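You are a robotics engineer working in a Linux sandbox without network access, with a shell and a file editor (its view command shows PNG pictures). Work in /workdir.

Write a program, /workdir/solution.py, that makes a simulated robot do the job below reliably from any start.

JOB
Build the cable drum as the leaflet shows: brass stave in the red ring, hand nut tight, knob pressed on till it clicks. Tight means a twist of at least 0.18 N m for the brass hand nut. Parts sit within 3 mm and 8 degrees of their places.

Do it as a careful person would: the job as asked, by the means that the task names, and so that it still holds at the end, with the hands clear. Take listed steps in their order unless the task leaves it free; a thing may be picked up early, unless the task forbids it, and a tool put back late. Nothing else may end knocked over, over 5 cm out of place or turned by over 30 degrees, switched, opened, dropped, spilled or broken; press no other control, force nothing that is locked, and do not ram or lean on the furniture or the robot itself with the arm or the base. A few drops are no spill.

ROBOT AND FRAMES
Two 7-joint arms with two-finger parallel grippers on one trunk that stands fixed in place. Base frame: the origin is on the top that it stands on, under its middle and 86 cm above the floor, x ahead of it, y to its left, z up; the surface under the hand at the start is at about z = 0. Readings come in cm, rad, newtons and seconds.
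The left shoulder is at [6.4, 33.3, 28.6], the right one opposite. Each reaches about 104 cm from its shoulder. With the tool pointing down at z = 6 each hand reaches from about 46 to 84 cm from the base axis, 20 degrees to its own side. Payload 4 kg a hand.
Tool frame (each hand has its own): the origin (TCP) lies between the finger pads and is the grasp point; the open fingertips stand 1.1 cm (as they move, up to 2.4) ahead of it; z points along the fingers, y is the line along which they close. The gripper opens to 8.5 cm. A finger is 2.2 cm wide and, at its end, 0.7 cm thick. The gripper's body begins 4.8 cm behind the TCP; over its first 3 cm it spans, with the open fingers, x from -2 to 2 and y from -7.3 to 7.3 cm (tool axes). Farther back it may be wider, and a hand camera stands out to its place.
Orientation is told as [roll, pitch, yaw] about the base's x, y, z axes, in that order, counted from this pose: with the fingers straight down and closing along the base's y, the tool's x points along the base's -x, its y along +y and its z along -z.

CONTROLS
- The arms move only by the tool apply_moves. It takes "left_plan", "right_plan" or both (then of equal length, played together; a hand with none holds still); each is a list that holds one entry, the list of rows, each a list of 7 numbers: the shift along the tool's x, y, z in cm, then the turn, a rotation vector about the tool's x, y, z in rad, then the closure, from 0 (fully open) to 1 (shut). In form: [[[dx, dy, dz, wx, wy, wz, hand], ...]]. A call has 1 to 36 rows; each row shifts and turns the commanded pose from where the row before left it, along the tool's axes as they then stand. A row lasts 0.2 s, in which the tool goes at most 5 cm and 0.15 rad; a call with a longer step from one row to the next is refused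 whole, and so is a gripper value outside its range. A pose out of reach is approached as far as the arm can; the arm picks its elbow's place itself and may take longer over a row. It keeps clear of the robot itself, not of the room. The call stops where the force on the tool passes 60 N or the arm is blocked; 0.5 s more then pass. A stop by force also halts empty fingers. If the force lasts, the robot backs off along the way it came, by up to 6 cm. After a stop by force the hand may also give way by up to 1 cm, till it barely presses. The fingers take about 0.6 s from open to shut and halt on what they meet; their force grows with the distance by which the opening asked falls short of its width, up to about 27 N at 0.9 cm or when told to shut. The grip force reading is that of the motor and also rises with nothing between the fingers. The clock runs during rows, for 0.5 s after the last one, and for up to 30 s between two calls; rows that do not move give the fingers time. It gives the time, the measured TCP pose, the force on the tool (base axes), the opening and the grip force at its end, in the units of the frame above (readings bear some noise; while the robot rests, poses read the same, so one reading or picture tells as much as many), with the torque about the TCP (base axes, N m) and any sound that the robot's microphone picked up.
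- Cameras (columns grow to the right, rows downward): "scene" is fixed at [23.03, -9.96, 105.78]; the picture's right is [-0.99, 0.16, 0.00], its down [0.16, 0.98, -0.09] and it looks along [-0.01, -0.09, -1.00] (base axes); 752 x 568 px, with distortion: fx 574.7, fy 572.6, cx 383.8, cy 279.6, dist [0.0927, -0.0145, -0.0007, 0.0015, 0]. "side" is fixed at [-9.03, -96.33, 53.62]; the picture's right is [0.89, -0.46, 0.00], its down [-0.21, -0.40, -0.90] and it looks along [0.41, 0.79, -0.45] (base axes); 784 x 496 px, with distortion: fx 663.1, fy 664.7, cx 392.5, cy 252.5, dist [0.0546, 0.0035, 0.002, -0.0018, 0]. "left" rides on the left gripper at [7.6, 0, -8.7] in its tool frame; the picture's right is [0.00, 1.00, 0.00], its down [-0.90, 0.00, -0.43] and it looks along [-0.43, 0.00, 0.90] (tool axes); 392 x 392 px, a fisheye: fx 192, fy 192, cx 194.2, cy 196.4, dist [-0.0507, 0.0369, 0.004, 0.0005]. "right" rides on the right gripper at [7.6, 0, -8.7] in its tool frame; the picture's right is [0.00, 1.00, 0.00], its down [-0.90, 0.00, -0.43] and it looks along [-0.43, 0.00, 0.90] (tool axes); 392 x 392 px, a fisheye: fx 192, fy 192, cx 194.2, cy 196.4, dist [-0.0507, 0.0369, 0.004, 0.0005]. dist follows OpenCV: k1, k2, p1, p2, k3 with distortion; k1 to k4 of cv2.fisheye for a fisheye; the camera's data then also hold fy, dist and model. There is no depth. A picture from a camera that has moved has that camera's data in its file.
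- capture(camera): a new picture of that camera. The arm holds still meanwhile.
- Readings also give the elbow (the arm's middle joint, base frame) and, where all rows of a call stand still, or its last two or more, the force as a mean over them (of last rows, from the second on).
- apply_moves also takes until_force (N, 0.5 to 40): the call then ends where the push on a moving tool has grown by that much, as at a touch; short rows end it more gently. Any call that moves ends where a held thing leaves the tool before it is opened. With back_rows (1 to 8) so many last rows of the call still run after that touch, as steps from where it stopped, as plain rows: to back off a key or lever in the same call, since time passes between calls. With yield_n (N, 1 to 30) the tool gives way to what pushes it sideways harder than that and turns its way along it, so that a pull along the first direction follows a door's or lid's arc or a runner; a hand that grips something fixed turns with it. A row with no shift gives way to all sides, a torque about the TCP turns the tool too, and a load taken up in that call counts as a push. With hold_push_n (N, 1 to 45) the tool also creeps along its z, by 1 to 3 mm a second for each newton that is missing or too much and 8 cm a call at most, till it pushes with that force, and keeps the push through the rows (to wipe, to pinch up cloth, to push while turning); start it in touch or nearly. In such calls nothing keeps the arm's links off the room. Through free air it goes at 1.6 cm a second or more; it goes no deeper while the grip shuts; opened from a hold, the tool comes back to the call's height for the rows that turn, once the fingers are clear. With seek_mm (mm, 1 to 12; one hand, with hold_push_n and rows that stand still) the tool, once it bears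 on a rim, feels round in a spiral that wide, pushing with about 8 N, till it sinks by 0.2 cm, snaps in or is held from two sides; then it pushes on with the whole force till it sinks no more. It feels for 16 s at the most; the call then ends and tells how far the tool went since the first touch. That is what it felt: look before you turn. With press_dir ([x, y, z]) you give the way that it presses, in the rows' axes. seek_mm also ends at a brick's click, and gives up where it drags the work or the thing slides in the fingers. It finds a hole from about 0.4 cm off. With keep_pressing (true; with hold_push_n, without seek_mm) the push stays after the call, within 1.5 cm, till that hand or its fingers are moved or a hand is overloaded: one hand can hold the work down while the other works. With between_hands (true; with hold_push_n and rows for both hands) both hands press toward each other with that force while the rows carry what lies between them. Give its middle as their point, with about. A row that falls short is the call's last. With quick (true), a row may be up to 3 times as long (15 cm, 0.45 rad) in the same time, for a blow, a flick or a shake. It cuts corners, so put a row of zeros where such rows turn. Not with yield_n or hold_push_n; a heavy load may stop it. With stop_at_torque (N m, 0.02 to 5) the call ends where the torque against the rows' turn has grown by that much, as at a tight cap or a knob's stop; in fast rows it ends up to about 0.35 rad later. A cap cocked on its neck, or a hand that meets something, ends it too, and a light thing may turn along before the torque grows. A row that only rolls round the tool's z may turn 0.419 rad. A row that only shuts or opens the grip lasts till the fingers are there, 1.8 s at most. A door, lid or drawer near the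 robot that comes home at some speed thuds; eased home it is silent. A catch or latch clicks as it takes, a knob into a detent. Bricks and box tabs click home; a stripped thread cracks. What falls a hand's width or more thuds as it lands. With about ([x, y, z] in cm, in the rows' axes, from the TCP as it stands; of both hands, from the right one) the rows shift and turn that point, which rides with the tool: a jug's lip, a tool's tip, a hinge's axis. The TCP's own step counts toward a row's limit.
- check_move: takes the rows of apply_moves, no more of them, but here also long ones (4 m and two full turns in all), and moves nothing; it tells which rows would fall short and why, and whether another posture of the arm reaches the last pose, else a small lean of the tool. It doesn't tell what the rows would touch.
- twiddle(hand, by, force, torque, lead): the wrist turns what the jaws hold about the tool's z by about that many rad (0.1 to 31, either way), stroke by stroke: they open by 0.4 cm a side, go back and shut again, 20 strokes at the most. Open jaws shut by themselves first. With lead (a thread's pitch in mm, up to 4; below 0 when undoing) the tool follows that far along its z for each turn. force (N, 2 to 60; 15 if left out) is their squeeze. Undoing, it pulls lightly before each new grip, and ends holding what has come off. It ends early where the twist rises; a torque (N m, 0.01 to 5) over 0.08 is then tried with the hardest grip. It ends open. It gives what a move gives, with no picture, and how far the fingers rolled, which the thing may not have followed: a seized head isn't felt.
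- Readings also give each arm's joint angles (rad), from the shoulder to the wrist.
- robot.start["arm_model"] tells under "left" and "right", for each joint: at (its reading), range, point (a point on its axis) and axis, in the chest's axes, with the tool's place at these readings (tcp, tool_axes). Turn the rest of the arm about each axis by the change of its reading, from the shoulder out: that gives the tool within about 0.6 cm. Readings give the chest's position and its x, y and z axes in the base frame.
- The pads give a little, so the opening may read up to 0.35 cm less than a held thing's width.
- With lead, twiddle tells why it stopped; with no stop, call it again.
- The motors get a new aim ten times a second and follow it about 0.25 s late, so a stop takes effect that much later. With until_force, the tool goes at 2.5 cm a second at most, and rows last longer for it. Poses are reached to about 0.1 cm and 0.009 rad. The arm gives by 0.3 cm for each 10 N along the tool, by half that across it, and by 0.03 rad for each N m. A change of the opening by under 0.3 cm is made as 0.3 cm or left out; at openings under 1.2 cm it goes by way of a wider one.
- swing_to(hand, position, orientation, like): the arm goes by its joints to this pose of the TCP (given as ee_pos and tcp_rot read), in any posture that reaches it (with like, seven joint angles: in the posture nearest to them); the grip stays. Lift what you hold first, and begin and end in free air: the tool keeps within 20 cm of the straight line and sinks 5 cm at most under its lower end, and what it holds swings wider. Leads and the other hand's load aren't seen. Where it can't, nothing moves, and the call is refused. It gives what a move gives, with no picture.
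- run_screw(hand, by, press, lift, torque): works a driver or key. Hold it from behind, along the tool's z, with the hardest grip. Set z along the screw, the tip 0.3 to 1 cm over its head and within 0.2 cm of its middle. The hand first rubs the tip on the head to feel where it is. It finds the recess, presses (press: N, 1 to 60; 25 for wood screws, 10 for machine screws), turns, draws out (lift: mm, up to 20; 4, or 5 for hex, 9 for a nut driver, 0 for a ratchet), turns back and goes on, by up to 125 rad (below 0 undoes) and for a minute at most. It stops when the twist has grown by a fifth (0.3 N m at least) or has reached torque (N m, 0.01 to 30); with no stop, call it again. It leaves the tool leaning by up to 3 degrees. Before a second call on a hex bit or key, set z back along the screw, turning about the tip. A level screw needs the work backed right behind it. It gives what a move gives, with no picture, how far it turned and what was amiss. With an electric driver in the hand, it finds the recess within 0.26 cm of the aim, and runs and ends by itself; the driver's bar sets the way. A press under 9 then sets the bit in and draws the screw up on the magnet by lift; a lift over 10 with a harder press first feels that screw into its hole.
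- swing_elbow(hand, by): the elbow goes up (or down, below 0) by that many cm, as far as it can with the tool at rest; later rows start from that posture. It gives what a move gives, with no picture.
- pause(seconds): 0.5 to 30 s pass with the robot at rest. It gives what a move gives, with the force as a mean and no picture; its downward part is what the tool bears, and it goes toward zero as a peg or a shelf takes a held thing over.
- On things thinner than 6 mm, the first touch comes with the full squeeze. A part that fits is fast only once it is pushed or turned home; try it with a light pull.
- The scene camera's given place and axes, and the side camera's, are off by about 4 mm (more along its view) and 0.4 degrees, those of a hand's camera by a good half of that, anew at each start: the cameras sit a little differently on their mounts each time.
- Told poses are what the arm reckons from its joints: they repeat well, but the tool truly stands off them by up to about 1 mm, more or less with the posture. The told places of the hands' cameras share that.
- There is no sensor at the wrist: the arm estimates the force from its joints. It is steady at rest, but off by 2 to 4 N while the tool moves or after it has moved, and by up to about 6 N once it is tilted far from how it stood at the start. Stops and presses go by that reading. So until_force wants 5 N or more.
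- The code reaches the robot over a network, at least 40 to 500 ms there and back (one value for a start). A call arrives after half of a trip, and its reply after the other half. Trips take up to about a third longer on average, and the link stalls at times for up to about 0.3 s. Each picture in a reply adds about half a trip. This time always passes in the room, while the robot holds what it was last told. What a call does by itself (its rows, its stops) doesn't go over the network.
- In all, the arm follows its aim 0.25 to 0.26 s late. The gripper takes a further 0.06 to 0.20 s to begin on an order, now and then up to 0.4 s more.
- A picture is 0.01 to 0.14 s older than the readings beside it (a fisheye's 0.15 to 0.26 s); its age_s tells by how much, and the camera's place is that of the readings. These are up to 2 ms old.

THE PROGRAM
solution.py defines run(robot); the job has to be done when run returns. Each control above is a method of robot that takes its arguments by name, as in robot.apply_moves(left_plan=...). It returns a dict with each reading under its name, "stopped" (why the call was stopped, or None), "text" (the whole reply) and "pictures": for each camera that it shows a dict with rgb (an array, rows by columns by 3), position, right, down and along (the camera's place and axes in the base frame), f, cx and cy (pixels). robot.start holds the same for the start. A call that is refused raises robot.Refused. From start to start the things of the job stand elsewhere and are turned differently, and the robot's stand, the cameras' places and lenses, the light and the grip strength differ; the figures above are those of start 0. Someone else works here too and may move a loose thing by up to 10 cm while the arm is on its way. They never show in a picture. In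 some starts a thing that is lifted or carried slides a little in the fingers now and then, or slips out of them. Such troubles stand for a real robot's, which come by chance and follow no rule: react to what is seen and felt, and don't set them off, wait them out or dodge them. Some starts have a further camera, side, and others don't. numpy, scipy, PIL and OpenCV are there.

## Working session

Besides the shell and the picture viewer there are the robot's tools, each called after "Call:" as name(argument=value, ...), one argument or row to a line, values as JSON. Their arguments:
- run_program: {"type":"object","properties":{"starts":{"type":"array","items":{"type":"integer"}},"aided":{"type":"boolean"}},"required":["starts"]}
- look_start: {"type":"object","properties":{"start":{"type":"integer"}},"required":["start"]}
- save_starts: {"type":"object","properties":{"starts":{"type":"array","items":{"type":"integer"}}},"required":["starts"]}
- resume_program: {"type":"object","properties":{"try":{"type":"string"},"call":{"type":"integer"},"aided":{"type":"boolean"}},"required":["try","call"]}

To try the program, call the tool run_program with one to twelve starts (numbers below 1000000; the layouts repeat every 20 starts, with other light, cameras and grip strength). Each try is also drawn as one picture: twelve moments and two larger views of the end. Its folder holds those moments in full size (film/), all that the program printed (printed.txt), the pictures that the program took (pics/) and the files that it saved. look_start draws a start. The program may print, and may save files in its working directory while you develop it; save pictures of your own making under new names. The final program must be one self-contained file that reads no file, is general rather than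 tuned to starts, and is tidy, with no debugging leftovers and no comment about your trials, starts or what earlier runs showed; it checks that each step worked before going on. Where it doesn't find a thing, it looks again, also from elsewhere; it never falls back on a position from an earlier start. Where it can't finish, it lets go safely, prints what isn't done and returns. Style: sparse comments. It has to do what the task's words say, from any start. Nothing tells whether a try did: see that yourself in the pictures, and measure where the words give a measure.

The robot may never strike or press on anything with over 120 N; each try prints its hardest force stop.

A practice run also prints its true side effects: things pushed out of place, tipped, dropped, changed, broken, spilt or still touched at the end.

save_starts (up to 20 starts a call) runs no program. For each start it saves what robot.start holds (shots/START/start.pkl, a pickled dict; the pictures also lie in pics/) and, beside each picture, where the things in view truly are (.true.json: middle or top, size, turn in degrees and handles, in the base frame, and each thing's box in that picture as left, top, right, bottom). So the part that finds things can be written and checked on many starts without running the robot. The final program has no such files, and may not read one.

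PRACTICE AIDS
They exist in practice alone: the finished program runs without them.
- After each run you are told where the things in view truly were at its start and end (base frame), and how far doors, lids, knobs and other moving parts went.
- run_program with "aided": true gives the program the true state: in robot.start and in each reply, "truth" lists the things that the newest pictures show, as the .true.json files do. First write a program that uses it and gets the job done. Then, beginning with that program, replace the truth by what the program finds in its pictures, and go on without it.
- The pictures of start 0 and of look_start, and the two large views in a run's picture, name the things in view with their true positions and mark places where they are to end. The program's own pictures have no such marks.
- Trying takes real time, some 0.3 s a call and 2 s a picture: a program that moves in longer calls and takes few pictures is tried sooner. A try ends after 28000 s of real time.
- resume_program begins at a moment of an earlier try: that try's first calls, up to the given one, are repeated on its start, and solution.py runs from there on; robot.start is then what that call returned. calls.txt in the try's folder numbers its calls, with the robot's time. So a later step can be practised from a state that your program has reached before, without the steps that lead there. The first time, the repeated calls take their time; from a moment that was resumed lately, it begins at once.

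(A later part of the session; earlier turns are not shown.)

```bash
cd /workdir && wc -l src/*.py w/dev.py && cat src/10_geom.py src/20_parts.py
```

```text
  362 src/10_geom.py
   58 src/20_parts.py
  236 src/30_vision.py
  204 src/40_find.py
  209 src/50_arm.py
  156 src/60_hand.py
  225 src/70_bench.py
  195 src/80_grip.py
  280 src/90_job.py
  101 w/dev.py
 2026 total
"""Builds the cable drum of the leaflet. Lengths are in cm, angles in rad, poses 4x4 matrices."""
import copy
import itertools
from collections import namedtuple
from contextlib import suppress
from functools import cached_property, lru_cache, reduce
from operator import attrgetter

import cv2
import numpy as np
from scipy import ndimage
from scipy.sparse.csgraph import dijkstra
from scipy.spatial import cKDTree
from scipy.spatial.transform import Rotation

EX, EY, EZ = np.eye(3)
HANDS = ('left', 'right')
cost_of = attrgetter('cost')


class Trouble(Exception):
    """A step did not work."""


class Unreachable(Trouble):
    """The arm cannot get there."""


# ---------------------------------------------------------------- geometry

def unit(v):
    return v / (np.linalg.norm(v, axis=-1, keepdims=True) + 1e-12)


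def turn(vector):
    return Rotation.from_rotvec(vector).as_matrix()


def turn_vector(rot):
    return Rotation.from_matrix(rot).as_rotvec()


def frame(pos=(0, 0, 0), rot=np.eye(3)):
    pose = np.eye(4)
    pose[:3, :3], pose[:3, 3] = rot, pos
    return pose


def spin(angle):
    return frame(rot=turn(EZ * angle))


def raised(pose, height):
    return frame(EZ * height) @ pose


def shifted(poses, shifts):
    poses = np.array(poses)
    poses[..., :3, 3] += shifts
    return poses


def inverse(pose):
    return frame(-pose[:3, 3] @ pose[:3, :3], pose[:3, :3].T)


def carry(pose, points):
    return points @ pose[:3, :3].T + pose[:3, 3]


def local(pose, points):
    return (points - pose[:3, 3]) @ pose[:3, :3]


def heading(pose):
    return np.arctan2(pose[1, 0], pose[0, 0])


def tilt(pose):
    return np.arccos(np.clip(pose[2, 2], -1, 1))


def wrap(angle, period=2 * np.pi):
    return (angle + period / 2) % period - period / 2


def polar(radius, angle):
    return np.stack([radius * np.cos(angle), radius * np.sin(angle)], -1)


def around(count, first=0.0):
    return first + np.arange(count) * 2 * np.pi / count


def swing(a, b):
    """The shortest turn that takes direction a to direction b."""
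    axis = np.cross(a, b)
    if np.linalg.norm(axis) < 1e-9:
        axis = np.cross(a, EX if abs(a[0]) < 0.9 else EY)
    return turn(unit(axis) * np.arccos(np.clip(a @ b, -1, 1)))


def between(a, b, share):
    rot = a[:3, :3] @ turn(turn_vector(a[:3, :3].T @ b[:3, :3]) * share)
    return frame(a[:3, 3] + (b[:3, 3] - a[:3, 3]) * share, rot)


def apart(a, b):
    return np.linalg.norm(a[:3, 3] - b[:3, 3]), np.linalg.norm(turn_vector(a[:3, :3].T @ b[:3, :3]))


# ---------------------------------------------------------------- shapes

class Outline:
    """A circle (given its radius) or a star-shaped polygon (given its corners, anticlockwise)."""

    def __init__(self, shape):
        self.round = np.isscalar(shape)
        if self.round:
            self.reach = shape
            angles = around(int(np.clip(shape * 28, 12, 72)))
            self.points, self.normals = polar(shape, angles), polar(1.0, angles)
            return
        corners = np.asarray(shape, float)
        sides = np.roll(corners, -1, 0) - corners
        lengths = np.linalg.norm(sides, axis=1)
        ends = np.cumsum(lengths)

        def walk(count):
            way = (np.arange(count) + 0.5) * ends[-1] / count
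            i = np.searchsorted(ends, way)
            return corners[i] + sides[i] * (1 - (ends[i] - way) / lengths[i])[:, None], unit(sides[i])

        self.points, along = walk(6 * int(np.clip(ends[-1] / 1.3, 3, 16)))
        self.normals = along[:, ::-1] * (1, -1)
        bearings = np.arctan2(corners[:, 1], corners[:, 0])
        facing = ((around(720, -np.pi)[:, None] - bearings) % (2 * np.pi)).argmin(1)
        outward = unit(sides[:, ::-1] * (1, -1))
        self.lines = np.column_stack([outward, (outward * corners).sum(1)])[facing]
        self.reach = np.linalg.norm(corners, axis=1).max()

    def depth(self, xy):
        x, y = xy[..., 0], xy[..., 1]
        inside = self.reach - np.hypot(x, y)
        if self.round:
            return inside
        line = self.lines[np.rint(np.arctan2(y, x) * 360 / np.pi + 360).astype(int) % 720]
        return np.minimum(line[..., 2] - line[..., 0] * x - line[..., 1] * y, inside)

    def grazed(self, eye):
        """Points at which a line of sight from eye touches the outline."""
        if self.round:
            distance = np.hypot(*eye)
            if distance <= self.reach:
                return np.zeros((0, 2))
            side = np.arccos(self.reach / distance)
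            return polar(self.reach, np.arctan2(eye[1], eye[0]) + np.array([side, -side]))
        facing = ((eye - self.points) * self.normals).sum(1) > 0
        change = np.flatnonzero(facing != np.roll(facing, -1))
        return (self.points[change] + np.roll(self.points, -1, 0)[change]) / 2


def with_z(xy, z):
    return np.column_stack([xy, np.broadcast_to(z, len(xy))])


def rim(outline, z, at=(0, 0)):
    return with_z(outline.points + at, z), with_z(outline.normals[:, ::-1] * (-1, 1), 0)


class Tube:
    """An upright prism with an optional bore."""

    def __init__(self, outer, z0, z1, stuff, bore=None, at=(0, 0)):
        self.outer, self.bore = Outline(outer), None if bore is None else Outline(bore)
        self.z0, self.z1, self.at, self.stuff = z0, z1, np.array(at, float), stuff

    def moved(self, shift):
        twin = copy.copy(self)
        twin.at, twin.z0, twin.z1 = self.at + shift[:2], self.z0 + shift[2], self.z1 + shift[2]
        return twin

    @property
    def rims(self):
        return [rim(o, z, self.at) for o in (self.outer, self.bore) if o for z in (self.z0, self.z1)]

    def silhouette(self, eye):
        heights = np.arange(self.z0 + 0.25, self.z1 - 0.2, 0.25)
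        feet = self.outer.grazed(eye[:2] - self.at) + self.at
        points = with_z(np.repeat(feet, len(heights), 0), np.tile(heights, len(feet)))
        return points, np.broadcast_to(EZ, points.shape)

    def hides(self, points, ways):
        rise = np.where(np.abs(ways[:, 2]) < 1e-6, 1e-6, ways[:, 2])
        a, b = (self.z0 + 0.01 - points[:, 2]) / rise, (self.z1 - 0.01 - points[:, 2]) / rise
        near, far = np.maximum(np.minimum(a, b), 0.0), np.minimum(np.maximum(a, b), 1.0)
        start, step = points[:, :2] - self.at, ways[:, :2]
        closest = -(start * step).sum(1) / ((step * step).sum(1) + 1e-9)
        span = self.outer.reach / (np.linalg.norm(step, axis=1) + 1e-9)
        offsets = np.array([0.0] if self.outer.round else [-1, -0.6, -0.3, 0, 0.3, 0.6, 1])
        shares = np.clip(closest[:, None] + span[:, None] * offsets, near[:, None], far[:, None])
        hit = (self.outer.depth(start[:, None] + step[:, None] * shares[..., None]) > 0.03).any(1)
        if self.bore:
            hit &= np.minimum(self.bore.depth(start + step * near[:, None]),
                              self.bore.depth(start + step * far[:, None])) < -0.03
        return hit & (near < far)

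    def skin(self, pitch):
        line = np.arange(-self.outer.reach, self.outer.reach, pitch) + pitch / 2
        grid = np.stack(np.meshgrid(line, line), -1).reshape(-1, 2)
        keep = self.outer.depth(grid) > 0.08
        if self.bore:
            keep &= self.bore.depth(grid) < -0.08
        cap = grid[keep] + self.at
        yield with_z(cap, self.z1), np.tile(EZ, (len(cap), 1))
        yield with_z(cap, self.z0), np.tile(-EZ, (len(cap), 1))
        for z in np.arange(self.z0 + 0.15, self.z1 - 0.05, pitch):
            yield with_z(self.outer.points + self.at, z), with_z(self.outer.normals, 0)

    def hull(self):
        return np.vstack([with_z(self.outer.points + self.at, z) for z in (self.z0, self.z1)])

    def distance(self, points):
        side = -self.outer.depth(points[..., :2] - self.at)
        end = np.maximum(self.z0 - points[..., 2], points[..., 2] - self.z1)
        return np.hypot(np.maximum(side, 0), np.maximum(end, 0)) + np.minimum(np.maximum(side, end), 0)


def directions(count):
    z = 1 - (2 * np.arange(count) + 1) / count
    return with_z(polar(np.sqrt(1 - z * z), np.arange(count) * 2.39996), z)


class Ball:
    rims = []

    def __init__(self, radius, centre, stuff):
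        self.radius, self.centre, self.stuff = radius, np.array(centre, float), stuff

    def moved(self, shift):
        return Ball(self.radius, self.centre + shift, self.stuff)

    def silhouette(self, eye):
        sine = self.radius / np.linalg.norm(eye - self.centre)
        rot = swing(EZ, unit(eye - self.centre))
        ring = polar(1.0, around(40))
        points = with_z(ring * np.sqrt(1 - sine ** 2), sine) * self.radius
        return points @ rot.T + self.centre, with_z(ring[:, ::-1] * (-1, 1), 0) @ rot.T

    def hides(self, points, ways):
        start = points - self.centre
        share = np.clip(-(start * ways).sum(1) / (ways * ways).sum(1), 0, 1)
        return np.linalg.norm(start + ways * share[:, None], axis=1) < self.radius - 0.03

    def skin(self, pitch):
        normals = directions(int(12 * (self.radius / pitch) ** 2))
        yield normals * self.radius + self.centre, normals

    def hull(self):
        return directions(120) * self.radius + self.centre

    def distance(self, points):
        return np.linalg.norm(points - self.centre, axis=-1) - self.radius


class Body:
    """Solids and printed outlines (shape, z, centre). A part's z axis is the one that ends up vertical."""

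    def __init__(self, name, solids, marks=()):
        self.name, self.solids, self.marks = name, solids, list(marks)
        rims = [r for s in solids for r in s.rims] + [rim(Outline(r), z, at) for r, z, at in marks]
        self.rims = np.vstack([r[0] for r in rims]), np.vstack([r[1] for r in rims])
        self.hull = np.vstack([s.hull() for s in solids])
        self.middle = (self.hull.min(0) + self.hull.max(0)) / 2
        self.height = self.hull[:, 2].max()
        self.reach = np.linalg.norm(self.hull - self.middle, axis=1).max()

    def joined(self, other, shift):
        marks = [(shape, z + shift[2], shift[:2] + at) for shape, z, at in other.marks]
        return Body(self.name, self.solids + [s.moved(shift) for s in other.solids], self.marks + marks)

    @cached_property
    def skin(self):
        """Points of the outer surface, their normals and what they are made of."""
        pieces = [(*piece, s.stuff) for s in self.solids for piece in s.skin(max(0.25, self.reach / 14))]
        points, normals = np.vstack([p[0] for p in pieces]), np.vstack([p[1] for p in pieces])
        stuffs = np.concatenate([np.full(len(p[0]), p[2]) for p in pieces])
        outer = self.distance(points + normals * 0.05) > 0
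        return points[outer], normals[outer], stuffs[outer]

    def hides(self, points, eye):
        ways = eye - points
        return np.any([s.hides(points, ways) for s in self.solids], 0)

    def edges(self, eye):
        """Points and tangents of the edges that show from eye."""
        lines = [self.rims] + [s.silhouette(eye) for s in self.solids]
        points, tangents = np.vstack([l[0] for l in lines]), np.vstack([l[1] for l in lines])
        seen = ~self.hides(points, eye)
        return points[seen], tangents[seen]

    def faces(self, eye):
        """The skin that shows from eye."""
        points, normals, stuffs = self.skin
        front = np.flatnonzero((unit(eye - points) * normals).sum(1) > 0.2)
        front = front[~self.hides(points[front], eye)]
        return points[front], normals[front], stuffs[front]

    def distance(self, points):
        return np.min([s.distance(points) for s in self.solids], 0)


class Thing:
    """A body where it stands. The arms keep margin farther away from it than from other things."""

    def __init__(self, body, pose, margin=0.0):
        self.body, self.pose, self.margin = body, pose, margin

    @property
    def middle(self):
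        return carry(self.pose, self.body.middle)

    def distance(self, points):
        return self.body.distance(local(self.pose, points))

    def hides(self, points, eye):
        ways = unit(points - eye)
        near = np.linalg.norm(np.cross(ways, self.middle - eye), axis=1) < self.body.reach
        if near.any():
            near[near] = self.body.hides(local(self.pose, points[near]), local(self.pose, eye))
        return near


def clearance(things, centres, radii, limit=3.0, floor=0.0):
    """The least gap between each set of balls and the floor or the things, up to limit."""
    points, radii = centres.reshape(-1, 3), np.broadcast_to(radii, centres.shape[:-1]).ravel()
    gaps = np.minimum(points[:, 2] - radii - floor, limit)
    if len(points):
        low, high = points.min(0) - radii.max() - limit, points.max(0) + radii.max() + limit
        squares = (points * points).sum(1)
    for thing in things if len(points) else ():
        middle, reach = thing.middle, thing.body.reach + thing.margin
        if (middle > low - reach).all() and (middle < high + reach).all():
            near = np.flatnonzero(squares - 2 * points @ middle + middle @ middle < (reach + radii + limit) ** 2)
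            gaps[near] = np.minimum(gaps[near], thing.distance(points[near]) - radii[near] - thing.margin)
    return gaps.reshape(centres.shape[:-1]).min(-1)


def hexagon(across_flats):
    return polar(across_flats / np.sqrt(3), around(6, np.pi / 6))


def box(x0, x1, y0, y1, z0, z1, stuff=0):
    w, d = abs(x1 - x0) / 2, abs(y1 - y0) / 2
    return Tube([(w, d), (-w, d), (-w, -d), (w, -d)], z0, z1, stuff, at=((x0 + x1) / 2, (y0 + y1) / 2))


def rod(start, end, radius, margin=0.0):
    body = Body('rod', [Tube(radius, 0, np.linalg.norm(np.subtract(end, start)), 0)])
    return Thing(body, frame(start, swing(EZ, unit(np.subtract(end, start)))), margin)


# ---------------------------------------------------------------- the parts

WOOD, BLACK, STEEL, DULL_STEEL, BRASS, DULL_BRASS, AMBER, ORANGE, RED, BLUE, PAPER = range(11)
LOOKS = np.array([  # tones of each stuff and their spread
    [(0.0, 0.17, 0.25), (0.5, 0.06, 0.09)], [(-0.9, 0.06, 0.04), (0.4, 0.08, 0.1)],
    [(-0.15, 0.02, 0.0), (0.6, 0.06, 0.07)], [(-0.4, 0.14, 0.2), (0.5, 0.1, 0.16)],
    [(-0.28, 0.08, 0.36), (0.5, 0.045, 0.07)], [(-0.8, 0.2, 0.5), (0.6, 0.08, 0.14)],
    [(-0.7, 0.36, 1.15), (0.5, 0.11, 0.35)], [(-0.4, 0.58, 0.53), (0.4, 0.11, 0.17)],
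    [(-0.35, 0.6, 0.02), (0.45, 0.25, 0.1)], [(-0.55, -0.2, -0.32), (0.5, 0.13, 0.14)],
    [(0.4, 0.0, 0.0), (0.3, 0.05, 0.06)]], np.float32)
MIRRORING_BENCH = np.array([{STEEL: DULL_STEEL, BRASS: DULL_BRASS}.get(stuff, stuff) for stuff in range(len(LOOKS))])
HOLES = polar(4.2, around(6, -np.pi / 2))
CRANK_THROW = 6.0

BASE = Body('drum shaft', [
    Tube(6.5, 0, 1.2, BLACK), Tube(0.8, 1.2, 10.8, STEEL),
    Tube(hexagon(1.2), 10.8, 12.95, STEEL), Tube(0.39, 13.0, 14.7, STEEL)],
    [(0.42, 1.2, at) for at in HOLES] + [(1.27, 1.2, HOLES[0])])
SLEEVE = Body('sleeve', [Tube(1.29, 0, 5.0, STEEL, 0.83)])
SILVER_STAVE, BRASS_STAVE = (
    Body(name, [Tube(0.7, 0.92, 5.88, stuff), Tube(0.32, 0.03, 0.92, stuff), Tube(0.32, 5.88, 6.77, stuff)])
    for name, stuff in (('silver stave', STEEL), ('brass stave', AMBER)))
FLANGE = Body('top flange', [Tube(6.0, 0.03, 0.67, BLACK, 0.83), Tube(1.7, 0.67, 2.18, BRASS, 0.82)],
              [(0.41, 0.67, at) for at in HOLES])
BEARING = Body('bearing', [Tube(1.73, 0, 1.0, STEEL, 1.46), Tube(1.46, 0, 1.0, RED, 1.07),
                           Tube(1.07, 0, 1.0, STEEL, 0.82)])
COLLAR = Body('collar', [Tube(1.28, 0.02, 1.38, BLUE, 0.83)])
TEETH = polar(np.tile([2.75, 2.75, 2.25, 2.13, 2.25], 12),
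              (around(12)[:, None] + np.radians([-2, 2, 8, 15, 22])).ravel())
SPROCKET = Body('sprocket', [Tube(TEETH, 0, 0.45, STEEL, hexagon(1.28)), Tube(1.45, 0.45, 1.3, STEEL, hexagon(1.28))])
LEVER = np.vstack([polar(1.05, np.linspace(-1.52, 1.52, 9)) + (CRANK_THROW / 2, 0),
                   polar(1.38, np.linspace(1.52, 4.763, 11)) - (CRANK_THROW / 2, 0)])
CRANK = Body('crank arm', [Tube(LEVER, 0, 0.9, ORANGE, at=(CRANK_THROW / 2, 0)),
                           Tube(0.38, 0.9, 2.9, STEEL, at=(CRANK_THROW, 0))], [(hexagon(1.28), 0.9, (0, 0))])
WASHER = Body('washer', [Tube(1.28, 0.02, 0.39, STEEL, 0.44)])
NUT = Body('hand nut', [Tube(1.57, 0.65, 1.6, BRASS, 0.42), Tube(0.9, 0, 0.65, BRASS, 0.42)])
KNOB = Body('knob', [Ball(1.5, (0, 0, 2.1), BLACK), Tube(0.84, 0, 0.9, BLACK, 0.4)])

# The trays' frames: under the washer's post and under the brass stave's hole.
SMALL_TRAY = Body('tray of small parts', [
    box(-14.5, 3.5, -10, 16, 0, 1), box(-9.4, -8.6, 11, 15, 1, 1.8), box(-3.4, -2.6, 11, 15, 1, 1.8),
    Tube(0.3, 1, 2.0, WOOD, at=(-11, 6)), Tube(0.8, 1, 1.8, WOOD), Tube(0.3, 1.8, 2.4, WOOD)])
STAVE_TRAY = Body('tray of staves', [
    box(-9, 9, -9.5, 16.5, 0, 1), box(-8, 8, -7.3, 1.3, 1, 2), Tube(0.75, 1, 2.2, WOOD, at=(0, 9.5))])
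RACK = [(SILVER_STAVE if x or y else BRASS_STAVE, np.array((x, y, 1.1))) for y in (0, -6) for x in (0, -5.8, 5.8)]
FULL_RACK = reduce(lambda body, slot: body.joined(*slot), RACK, STAVE_TRAY)
FULL_POST = SMALL_TRAY.joined(WASHER, 1.8 * EZ)
TWO_ENDED = (SLEEVE, SILVER_STAVE, BRASS_STAVE, BEARING, COLLAR, WASHER)
LAYING_TILTS = {SILVER_STAVE: (90,), BRASS_STAVE: (90,), KNOB: (0, 104), NUT: (0, 30, 90), BEARING: (0, 30, 90),
                **dict.fromkeys((FLANGE, SPROCKET, CRANK, WASHER), (0, 30, 55))}

# The leaflet's frame: the middle of its foot, x toward the wall. The sheet leans back along its own x.
SHEET, SHEET_LEAN = Body('leaflet', [box(0, 29.7, -21, 21, -0.2, 0, PAPER)]), frame(rot=turn(-1.09 * EY))
KEEP_OUT = [Body(name, [box(*span)]) for name, span in (
    ('wall', (18, 40, -90, 90, 0, 120)), ('drawers', (3.5, 20, -12, 43, 34, 80)),
    ('shelf', (-11, 20, -12, 90, 76, 90)), ('tins and cups', (1.5, 20, 21, 80, 0, 19)))]
```

```bash
cd /workdir && cat src/30_vision.py src/40_find.py
```

```text
# ---------------------------------------------------------------- pictures

TOOL_DOWN = np.diag([-1.0, 1.0, -1.0])
MIX = np.array([[0.58, 0.58, 0.58], [1.4, -1.4, 0], [0.7, 0.7, -1.4]], np.float32)


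def camera_pose(picture):
    u, _, v = np.linalg.svd(np.column_stack([picture['right'], picture['down'], picture['along']]))
    return frame(picture['position'], u @ v)


def sample(image, uv):
    flat = np.asarray(uv, np.float32).reshape(-1, 2)
    padded = np.zeros((len(flat) // 256 + 1, 256, 2), np.float32)
    padded.reshape(-1, 2)[:len(flat)] = flat
    values = cv2.remap(image, padded, None, cv2.INTER_LINEAR, borderMode=cv2.BORDER_REPLICATE)
    return values.reshape((-1,) + image.shape[2:])[:len(flat)].reshape(uv.shape[:-1] + image.shape[2:])


def likeness(tones, stuff):
    """From 0 to 1, how much these tones look like the stuff."""
    return np.exp(-0.5 * (((tones - LOOKS[stuff, 0]) / LOOKS[stuff, 1]) ** 2).sum(-1))


class Mount:
    """Where a camera sits on what carries it."""

    def __init__(self, pose):
        self.pose = pose


class Shot:
    """A picture and where it was taken from. Groups of balls that stand in its way are blanked out."""

    def __init__(self, picture, mount, carrier=np.eye(4), blockers=()):
        self.mount, self.carrier = mount, carrier
        self.rgb = np.asarray(picture['rgb'], np.uint8)
        self.focal = np.array([picture['f'], picture.get('fy', picture['f'])])
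        self.centre = np.array([picture['cx'], picture['cy']])
        self.fisheye = picture.get('model') == 'fisheye'
        self.dist = np.r_[picture.get('dist', []), np.zeros(5)]
        self.clear = np.zeros(self.rgb.shape[:2], np.uint8)
        self.clear[4:-4, 4:-4] = 1
        if self.fisheye:
            rows, columns = np.indices(self.clear.shape)
            self.clear[np.hypot(columns - self.centre[0], rows - self.centre[1]) > 1.06 * self.focal[0]] = 0
        for balls in blockers:
            self.blank(self.clear, (balls[:, None, :3] + (balls[:, None, 3:] + 0.08) * directions(24)).reshape(-1, 3))

    def blank(self, mask, points):
        points = points[local(self.pose, points)[:, 2] > 0.5]
        if len(points) > 2:
            cv2.fillConvexPoly(mask, cv2.convexHull(np.rint(self.project(points)).astype(np.int32)), 0)

    def without(self, things):
        """The mask of the pixels that show none of the things."""
        mask = self.clear.copy()
        for thing in things:
            for solid in thing.body.solids:
                self.blank(mask, carry(thing.pose, solid.hull()))
        return cv2.erode(mask, None)

    @cached_property
    def tones(self):
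        """Log brightness, red over green and green over blue, balanced on the wood of the bench."""
        red, green, blue = np.moveaxis(np.log(cv2.GaussianBlur(self.rgb.astype(np.float32), (0, 0), 0.7) + 4), 2, 0)
        tones = np.dstack([(red + green + blue) / 3, red - green, green - blue])
        wood = tones[((tones > (3.8, 0.08, 0.14)) & (tones < (5.5, 0.6, 0.8))).all(2) & (self.clear > 0)]
        return tones + np.float32(LOOKS[WOOD][0] - (np.median(wood, 0) if len(wood) > 500 else (4.8, 0.2, 0.3)))

    @cached_property
    def mixed(self):
        return self.rgb.astype(np.float32) @ MIX.T

    @cached_property
    def grain(self):
        """The doubled direction of the edge at each pixel, as a vector that is shorter for faint edges."""
        smooth = cv2.GaussianBlur(self.mixed, (0, 0), 0.7)
        dx, dy = (cv2.Sobel(smooth, cv2.CV_32F, *order, scale=0.125) for order in ((1, 0), (0, 1)))
        xx, xy, yy = (dx * dx).sum(2), (dx * dy).sum(2), (dy * dy).sum(2)
        return np.dstack([xx - yy, 2 * xy]) * (self.clear / (xx + yy + 40))[..., None].astype(np.float32)

    @property
    def pose(self):
        return self.carrier @ self.mount.pose

    @property
    def eye(self):
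        return self.pose[:3, 3]

    def project(self, points):
        x, y, z = np.moveaxis(local(self.pose, points), -1, 0)
        k = self.dist
        if self.fisheye:
            r = np.hypot(x, y) + 1e-9
            t = np.minimum(np.arctan2(r, z), 1.4)
            t2 = t * t
            scale = t * (1 + t2 * (k[0] + t2 * (k[1] + t2 * (k[2] + t2 * k[3])))) / r
            u, v = x * scale, y * scale
        else:
            z = np.maximum(z, 0.7 * np.hypot(x, y) + 1e-6)
            x, y = x / z, y / z
            r2 = x * x + y * y
            scale = 1 + r2 * (k[0] + r2 * (k[1] + r2 * k[4]))
            u = x * scale + 2 * k[2] * x * y + k[3] * (r2 + 2 * x * x)
            v = y * scale + k[2] * (r2 + 2 * y * y) + 2 * k[3] * x * y
        return np.stack([u, v], -1) * self.focal + self.centre

    def slopes(self, points):
        """Pixels of the points and how they move per cm along each axis."""
        uv = self.project(points[:, None] + np.vstack([np.zeros(3), np.eye(3) * 0.01]))
        return uv[:, 0], (uv[:, 1:] - uv[:, :1]) * 100

    def shows(self, points, others=()):
        ok = sample(self.clear, self.project(points)) > 0
        for thing in others:
            ok &= ~thing.hides(points, self.eye)
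        return ok

    def tones_at(self, points):
        return sample(self.tones, self.project(points))

    def outline(self, body, pose, others=()):
        """Visible edge points of a body: their places, pixels, image normals and slopes."""
        points, tangents = body.edges(local(pose, self.eye))
        points, tangents = carry(pose, points), tangents @ pose[:3, :3].T
        uv, slopes = self.slopes(points)
        along = np.einsum('ni,nij->nj', tangents, slopes)
        ok = self.shows(points, others) & (np.linalg.norm(along, axis=1) > 0.3 * np.abs(slopes).max((1, 2)))
        return points[ok], uv[ok], unit(along[ok, ::-1] * (1, -1)), slopes[ok]

    def find_edges(self, uv, normals, reach):
        """How far along each normal the picture has an edge, and how strong that is."""
        steps = np.arange(-reach - 1.5, reach + 1.6, 0.5)
        line = uv[:, None] + normals[:, None] * steps[:, None]
        aside = normals[:, None, ::-1] * (0.8, -0.8)
        profile = sum(sample(self.mixed, line + k * aside) for k in (-1, 0, 1)) / 3
        change = np.linalg.norm(profile[:, 3:] - profile[:, :-3], axis=2) / 1.5
        steps = steps[2:-2] + 0.25
        steps = np.r_[steps[0] - 0.5, steps][1:change.shape[1] - 1]
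        before, here, after = change[:, :-2], change[:, 1:-1], change[:, 2:]
        merit = np.sqrt(here) * np.exp(-0.7 * (steps / reach) ** 2) * ((here >= before) & (here > after))
        rows, best = np.arange(len(uv)), merit.argmax(1)
        a, b, c = before[rows, best], here[rows, best], after[rows, best]
        offset = steps[best] + 0.25 * np.clip((a - c) / np.minimum(a - 2 * b + c, -1e-6), -1, 1)
        return offset, b * (merit[rows, best] > 0)


class Fit(Thing):
    """support: the share of its count edge points that the pictures bear out. spread: how loose the pose is."""

    def __init__(self, body, pose, support, count, spread):
        super().__init__(body, pose)
        self.support, self.count, self.spread = support, count, spread


FREE = np.array([3, 3, 3, 1, 1, 1])
FLAT = np.array([3, 3, 0.01, 1e-4, 1e-4, 1])
UNTURNED = np.array([3, 3, 0.01, 1e-4, 1e-4, 1e-3])
LEANING = np.array([1, 1, 0.05, 0.03, 0.03, 0.05])
ON_A_GUIDE = np.array([0.01, 0.01, 1, 0.01, 0.01, 0.1])
FIRMLY_HELD = np.array([0.3, 0.3, 0.02, 0.005, 0.02, 0.1])
LOOSELY_HELD = np.array([1, 0.3, 1, 0.01, 0.5, 0.1])


def fit(body, pose, shots, slack=FREE, reaches=(3, 2, 1.5, 1.5), others=(), axes=np.eye(3), mount=None):
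    """Moves a body till its edges lie on those of the shots.

    slack is how far it is expected to shift along and turn about the axes. A mount is corrected along with it.
    """
    slack = np.r_[slack, [0.3] * 3 + [0.01] * 3 if mount else []]
    gone, support, count, spread = np.zeros(len(slack)), 0.0, 0, slack
    for reach in reaches:
        pivot = carry(pose, body.middle)
        rows, offsets, strengths = [], [], []
        for shot in shots:
            points, uv, normals, slopes = shot.outline(body, pose, others)
            if len(points) < 4:
                continue
            offset, strength = shot.find_edges(uv, normals, reach)
            pull = np.einsum('nij,nj->ni', slopes, normals)
            row = [pull @ axes, np.cross(points - pivot, pull) @ axes]
            if mount:
                rot = shot.pose[:3, :3] * (shot.mount is mount)
                row += [-pull @ rot, -np.cross(points - shot.eye, pull) @ rot]
            rows.append(np.hstack(row))
            offsets.append(offset)
            strengths.append(strength)
        if not rows:
            break
        rows, offsets, strengths = np.vstack(rows), np.concatenate(offsets), np.concatenate(strengths)
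        trust = np.clip((strengths - 2.5) / 9, 0, 1)
        step = np.zeros(len(slack))
        for width in np.geomspace(reach, max(0.3, reach / 5), 5):
            weights = trust / (1 + ((offsets - rows @ step) / width) ** 2) ** 2
            normal = rows.T @ (rows * weights[:, None]) + np.diag(slack ** -2.0)
            step = np.linalg.solve(normal, rows.T @ (weights * offsets) - gone / slack ** 2)
        gone += step
        pose = frame(pivot + axes @ step[:3], turn(axes @ step[3:6])) @ frame(-pivot) @ pose
        if mount:
            mount.pose = mount.pose @ frame(step[6:9], turn(step[9:]))
        support = np.mean(trust * np.exp(-((offsets - rows @ step) / 0.7) ** 2))
        count, spread = len(offsets), np.sqrt(np.diag(np.linalg.inv(normal)))
    return Fit(body, pose, support, count, spread)


def slide(body, pose, shots, shifts, others=()):
    """The best of the shifts (n, 3) for a body to lie along the edges of the shots, and how well it then does."""
    total, count = np.zeros(len(shifts)), 30
    for shot in shots:
        _, uv, normals, slopes = (values[::1 + len(body.rims[0]) // 250] for values in shot.outline(body, pose, others))
        doubled = np.column_stack([normals[:, 0] ** 2 - normals[:, 1] ** 2, 2 * normals[:, 0] * normals[:, 1]])
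        total += np.einsum('nsk,nk->s', sample(shot.grain, uv[:, None] + shifts @ slopes), doubled)
        count += len(uv)
    return frame(shifts[total.argmax()]) @ pose, total.max() / count


def window(across, pitch, heights=(0,)):
    line = np.arange(-round(across / pitch), round(across / pitch) + 1) * pitch
    return np.array(list(itertools.product(line, line, heights)))


def colouring(thing, shots, others=()):
    """From 0 to 1, how well the colours in the shots suit the thing."""
    total, count = 0.0, 1e-6
    for shot in shots:
        points, normals, stuffs = thing.body.faces(local(thing.pose, shot.eye))
        points, normals = carry(thing.pose, points), normals @ thing.pose[:3, :3].T
        ways = unit(shot.eye - points)
        facing = (ways * normals).sum(1)
        stuffs = np.where(2 * facing * normals[:, 2] < ways[:, 2], MIRRORING_BENCH[stuffs], stuffs)
        facing *= shot.shows(points, others)
        total, count = total + facing @ likeness(shot.tones_at(points), stuffs), count + facing.sum()
    return total / count


# ---------------------------------------------------------------- finding things

def seen_as(shots, points, stuff, others=()):
    """How much each point looks like the stuff, on average over the shots that show it, and how many do."""
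    flat = points.reshape(-1, 3)
    total, count = np.zeros((2, len(flat)))
    for shot in shots:
        shown = shot.shows(flat, others)
        total += shown * likeness(shot.tones_at(flat), stuff)
        count += shown
    return (total / (count + 0.3)).reshape(points.shape[:-1]), count.reshape(points.shape[:-1])


class Patch:
    """A grid of points over a stretch of the bench, with their tones in each shot."""

    def __init__(self, shots, origin, xs, ys, heights=(1, 2, 3, 5, 6, 8), pitch=0.3):
        self.shots, self.pitch, self.views = shots, pitch, []
        lines = np.arange(*xs, pitch), np.arange(*ys, pitch), heights
        self.grid = carry(origin, np.stack(np.meshgrid(*lines, indexing='ij'), -1))
        points = self.grid.reshape(-1, 3)
        for shot in shots:
            sharpness = shot.focal[0] / np.linalg.norm(points - shot.eye, axis=1)
            index = np.flatnonzero(sharpness > 3)
            uv = shot.project(points[index]).astype(np.float32)
            self.views.append((index, uv, (sharpness[index] / 6) ** 2, sample(shot.tones, uv)))

    def spots(self, stuff, radius, top=9.0, others=()):
        """The places up to top that look most like a blot of the stuff with this radius, and how much."""
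        total, count = np.zeros((2, self.grid.size // 3))
        for shot, (index, uv, weights, tones) in zip(self.shots, self.views):
            free = sample(shot.without(others), uv) > 0
            total[index] += weights * free * likeness(tones, stuff)
            count[index] += weights * np.where(free, 1, 0.3)
        like, size = (total / (count + 0.5)).reshape(self.grid.shape[:-1]), radius / self.pitch
        score = ndimage.gaussian_filter(like, (0.55 * size, 0.55 * size, 0))
        score -= 0.8 * ndimage.gaussian_filter(like, (1.3 * size, 1.3 * size, 0))
        score[self.grid[..., 2] > top] = -1
        width = 2 * int(0.7 * size) + 1
        peaks = score == ndimage.maximum_filter(score, (width, width, 5))
        order = np.argsort(-score[peaks])[:40]
        return self.grid[peaks][order], score[peaks][order]


def best_views(shots, point, radius, others, count=4):
    ring = point + with_z(polar(radius, around(8)), 0.5)
    worth = [shot.shows(ring, others).mean() ** 2 * shot.focal[0] / np.linalg.norm(shot.eye - point) for shot in shots]
    return [shots[i] for i in np.argsort(worth)[::-1][:count] if worth[i] > max(1.5, 0.4 * max(worth))]


def turned(body, pose, rot):
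    """The pose after a turn about the body's own axes through its middle."""
    return pose @ frame(body.middle, rot) @ frame(-body.middle)


def lowest(body, pose):
    return carry(pose, body.hull)[:, 2].min()


def attitudes(body):
    """Turns to try first, and further turns to try on the best of them."""
    if body is CRANK:
        return ([turn(EZ * yaw) for yaw in around(36)],
                [turn(EZ * yaw) @ turn(EY * pitch) @ turn(EX * roll)
                 for yaw in (0, np.pi) for pitch in (-0.2, 0, 0.2) for roll in around(16)])
    tilts = np.radians({FLANGE: (0, 6, 12, 20, 165), KNOB: (0, 30, 60, 90, 105, 125, 150),
                        SPROCKET: (0, 15, 30, 160, 180)}.get(body, (0, 20, 40, 65, 90)))
    first = [turn(EZ * yaw) @ turn(EY * lean) @ turn(-EZ * yaw) for lean in tilts
             for yaw in around(1 + int(np.sqrt(np.sin(lean)) * (9 + 4 * body.reach)))]
    if body is SPROCKET:
        first += [turn(EZ * yaw) for yaw in (0.13, 0.26, 0.39)]
    further = {FLANGE: around(96)[:16], SPROCKET: around(72)[:12]}.get(body, (0,))
    return first, [turn(EZ * yaw) for yaw in further] + [turn(EX * np.pi)] * (body is NUT)


def merit(found, shots, others):
    """From 0 to 1, how well edges and colours bear out a fit, and how well it rests on something and in nothing."""
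    lines = max(slide(found.body, found.pose, shots, np.zeros((1, 3)), others)[1], 0)
    points = carry(found.pose, found.body.skin[0])
    gap = clearance(others, points, np.zeros(len(points)))
    return np.sqrt(found.support * lines * colouring(found, shots, others)) / (1 + (gap / 0.7) ** 4)


LEVELS = np.array([0, 1, 1.2, 1.8, 2, 6.9])
STEADY_TILTS = {KNOB: (0, 104), NUT: (0, 90, 180), SPROCKET: (0, 180), CRANK: (0,), FLANGE: (0,)}


def settle(body, pose, shots, others):
    """The fit and its merit, lying steadily on a level face unless the shots speak against that."""
    fits = [(fit(body, pose, shots, others=others), 0.88)]
    pose = fits[0][0].pose
    steady = min(np.radians(STEADY_TILTS.get(body, (0, 90, 180))), key=lambda angle: abs(angle - tilt(pose)))
    if abs(steady - tilt(pose)) < 0.35:
        axis = np.r_[unit(pose[:2, 2]) * np.sin(steady), np.cos(steady)]
        pose = turned(body, pose, swing(EZ, axis @ pose[:3, :3]))
        gaps = LEVELS - lowest(body, pose)
        fits += [(fit(body, raised(pose, gap), shots, FLAT, others=others), 1.0) for gap in sorted(gaps, key=abs)[:2]]
    return max(((found, weight * merit(found, shots, others)) for found, weight in fits), key=lambda pair: pair[1])


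def recognise(body, spot, shots, others):
    """The fit near the spot in which the body best suits the shots, and its merit."""
    first, further = attitudes(body)
    near = [thing for thing in others if thing.distance(spot) < 9]

    def best_of(poses, shifts):
        guesses = sorted((slide(body, pose, shots[:3], shifts, near) for pose in poses), key=lambda guess: -guess[1])
        return [settle(body, pose, shots, near) for pose, _ in guesses[:3]]

    poses = [frame(spot, rot) @ frame(-body.middle) for rot in first]
    level, heights = (6.9, (0,)) if spot[2] > 7 else (1.8, (-1.8, -1.3, -0.8, 0))
    fits = best_of([raised(pose, level - lowest(body, pose)) for pose in poses],
                   window(0.8 + 0.25 * body.reach, 0.25, heights))
    if len(further) > 1:
        pose = max(fits, key=lambda pair: pair[1])[0].pose
        fits += best_of([turned(body, pose, rot) for rot in further], window(0.4, 0.2, (-0.5, 0, 0.5)))
    return max(fits, key=lambda pair: pair[1])


SURE, PLAUSIBLE, DOUBTFUL = 0.4, 0.27, 0.2
TELLTALES = {  # the stuff, radius and greatest height of the blot by which a part is noticed
    FLANGE: (BLACK, 5.5, 2), CRANK: (ORANGE, 2.5, 3), COLLAR: (BLUE, 1.3, 3), BEARING: (RED, 1.8, 3),
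    NUT: (BRASS, 1.6, 3), KNOB: (BLACK, 1.5, 3), SPROCKET: (STEEL, 2.4, 3), WASHER: (STEEL, 1.3, 3),
    SLEEVE: (STEEL, 1.5, 6), BRASS_STAVE: (AMBER, 1.2, 3), SILVER_STAVE: (STEEL, 1.2, 3)}


def find_part(body, patch, others):
    """The part and its merit, wherever on the patch it lies free of the other things."""
    masked = [thing for thing in others if thing.body not in (SMALL_TRAY, STAVE_TRAY)]
    spots, scores = patch.spots(*TELLTALES[body], masked)
    best = None, 0.0
    for spot, share in zip(spots[:6], scores / max(scores[0], 0.02)):
        shots = best_views(patch.shots, spot, TELLTALES[body][1], others)
        if shots and share > 0.45:
            found, worth = recognise(body, spot, shots, others)
            best = max(best, (found, worth * share ** 0.3), key=lambda pair: pair[1])
        if best[1] > SURE:
            break
    return best


def hexagon_agrees(pose, shot):
    """Whether the corners of the sprocket's hole point as the pose says, and not a tooth further on."""
    angles = around(72)
    corners, face = (carry(pose, with_z(polar(radius, angles), SPROCKET.height)) for radius in (0.69, 1.05))
    return np.linalg.norm(shot.tones_at(corners) - shot.tones_at(face), axis=1) @ np.cos(6 * angles) < 0


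def find_tray(body, spots, shots, others):
    """The tray whose frame stands under one of the spots, with what belongs on it."""
    for spot in spots:
        views = best_views(shots, spot, 8, others)
        guesses = [slide(body, frame(spot * (1, 1, 0)) @ spin(yaw), views[:3], window(0.75, 0.25), others)
                   for yaw in around(120)]
        found = fit(body, max(guesses, key=lambda guess: guess[1])[0], views, FLAT, (4, 3, 2, 1.5), others)
        if found.support > 0.36:
            return found
    return None


def find_base(shots):
    """The black disc that has a red ring on its circle of holes."""
    angles, best = around(72), (0.02, None)
    centres, scores = Patch(shots, np.eye(4), (0, 85), (-65, 65), [1.2], 0.8).spots(BLACK, 6.5)
    for centre, score in zip(centres[:8], scores):
        red = seen_as(shots, centre + with_z(polar(4.2, angles), 0)[:, None] + with_z(polar(0.8, around(8)), 0), RED)[0]
        red = ndimage.gaussian_filter1d(red.mean(1), 1.5, mode='wrap')
        if score * np.ptp(red) > best[0]:
            best = score * np.ptp(red), frame(centre * (1, 1, 0)) @ spin(angles[red.argmax()] + np.pi / 2)
    if best[1] is None:
        return None
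    pose = max((slide(BASE, best[1] @ spin(a), shots, window(2.2, 0.2)) for a in np.linspace(-0.4, 0.4, 11)),
               key=lambda guess: guess[1])[0]
    return fit(BASE, pose, shots, FLAT, (4, 3, 2, 2))


def find_leaflet(shots, near):
    """The frame of the leaflet that faces the point near."""
    def lattice(xs, ys):
        return with_z(np.array(list(itertools.product(xs, ys))), 0)

    paper = carry(SHEET_LEAN, lattice((0.8, 4, 9, 15), np.linspace(-19.5, 19.5, 9)))
    wood = np.vstack([lattice((-1, -3), np.linspace(-19.5, 19.5, 9)), lattice((1, 4), (-24, -22, 22, 24))])

    def best_of(poses):
        turned = np.swapaxes(poses[:, :3, :3], 1, 2)
        score = 0
        for points, sign in ((paper, 1), (wood, -1)):
            points = points @ turned + poses[:, None, :3, 3]
            score = score + sign * (seen_as(shots, points, PAPER)[0] - seen_as(shots, points, WOOD)[0]).mean(1)
        return poses[score.argmax()], score.max()

    def refined(pose):
        for step in (1.2, 0.4):
            pose, score = best_of(np.array([pose @ frame((x * step, y * step * 1.5, 0)) @ spin(a * step * 0.03)
                                            for x, y, a in itertools.product(range(-3, 4), repeat=3)]))
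        return pose, score

    shifts = np.array([frame((x, y, 0)) for x in np.arange(9, 40, 1.5) for y in np.arange(-40, 41, 4.0)])
    guesses = sorted((best_of(frame(near * (1, 1, 0)) @ spin(a) @ shifts) for a in around(45)), key=lambda g: -g[1])
    pose, score = max((refined(guess) for guess, _ in guesses[:5]), key=lambda g: g[1])
    return pose if score > 0.5 else None
```

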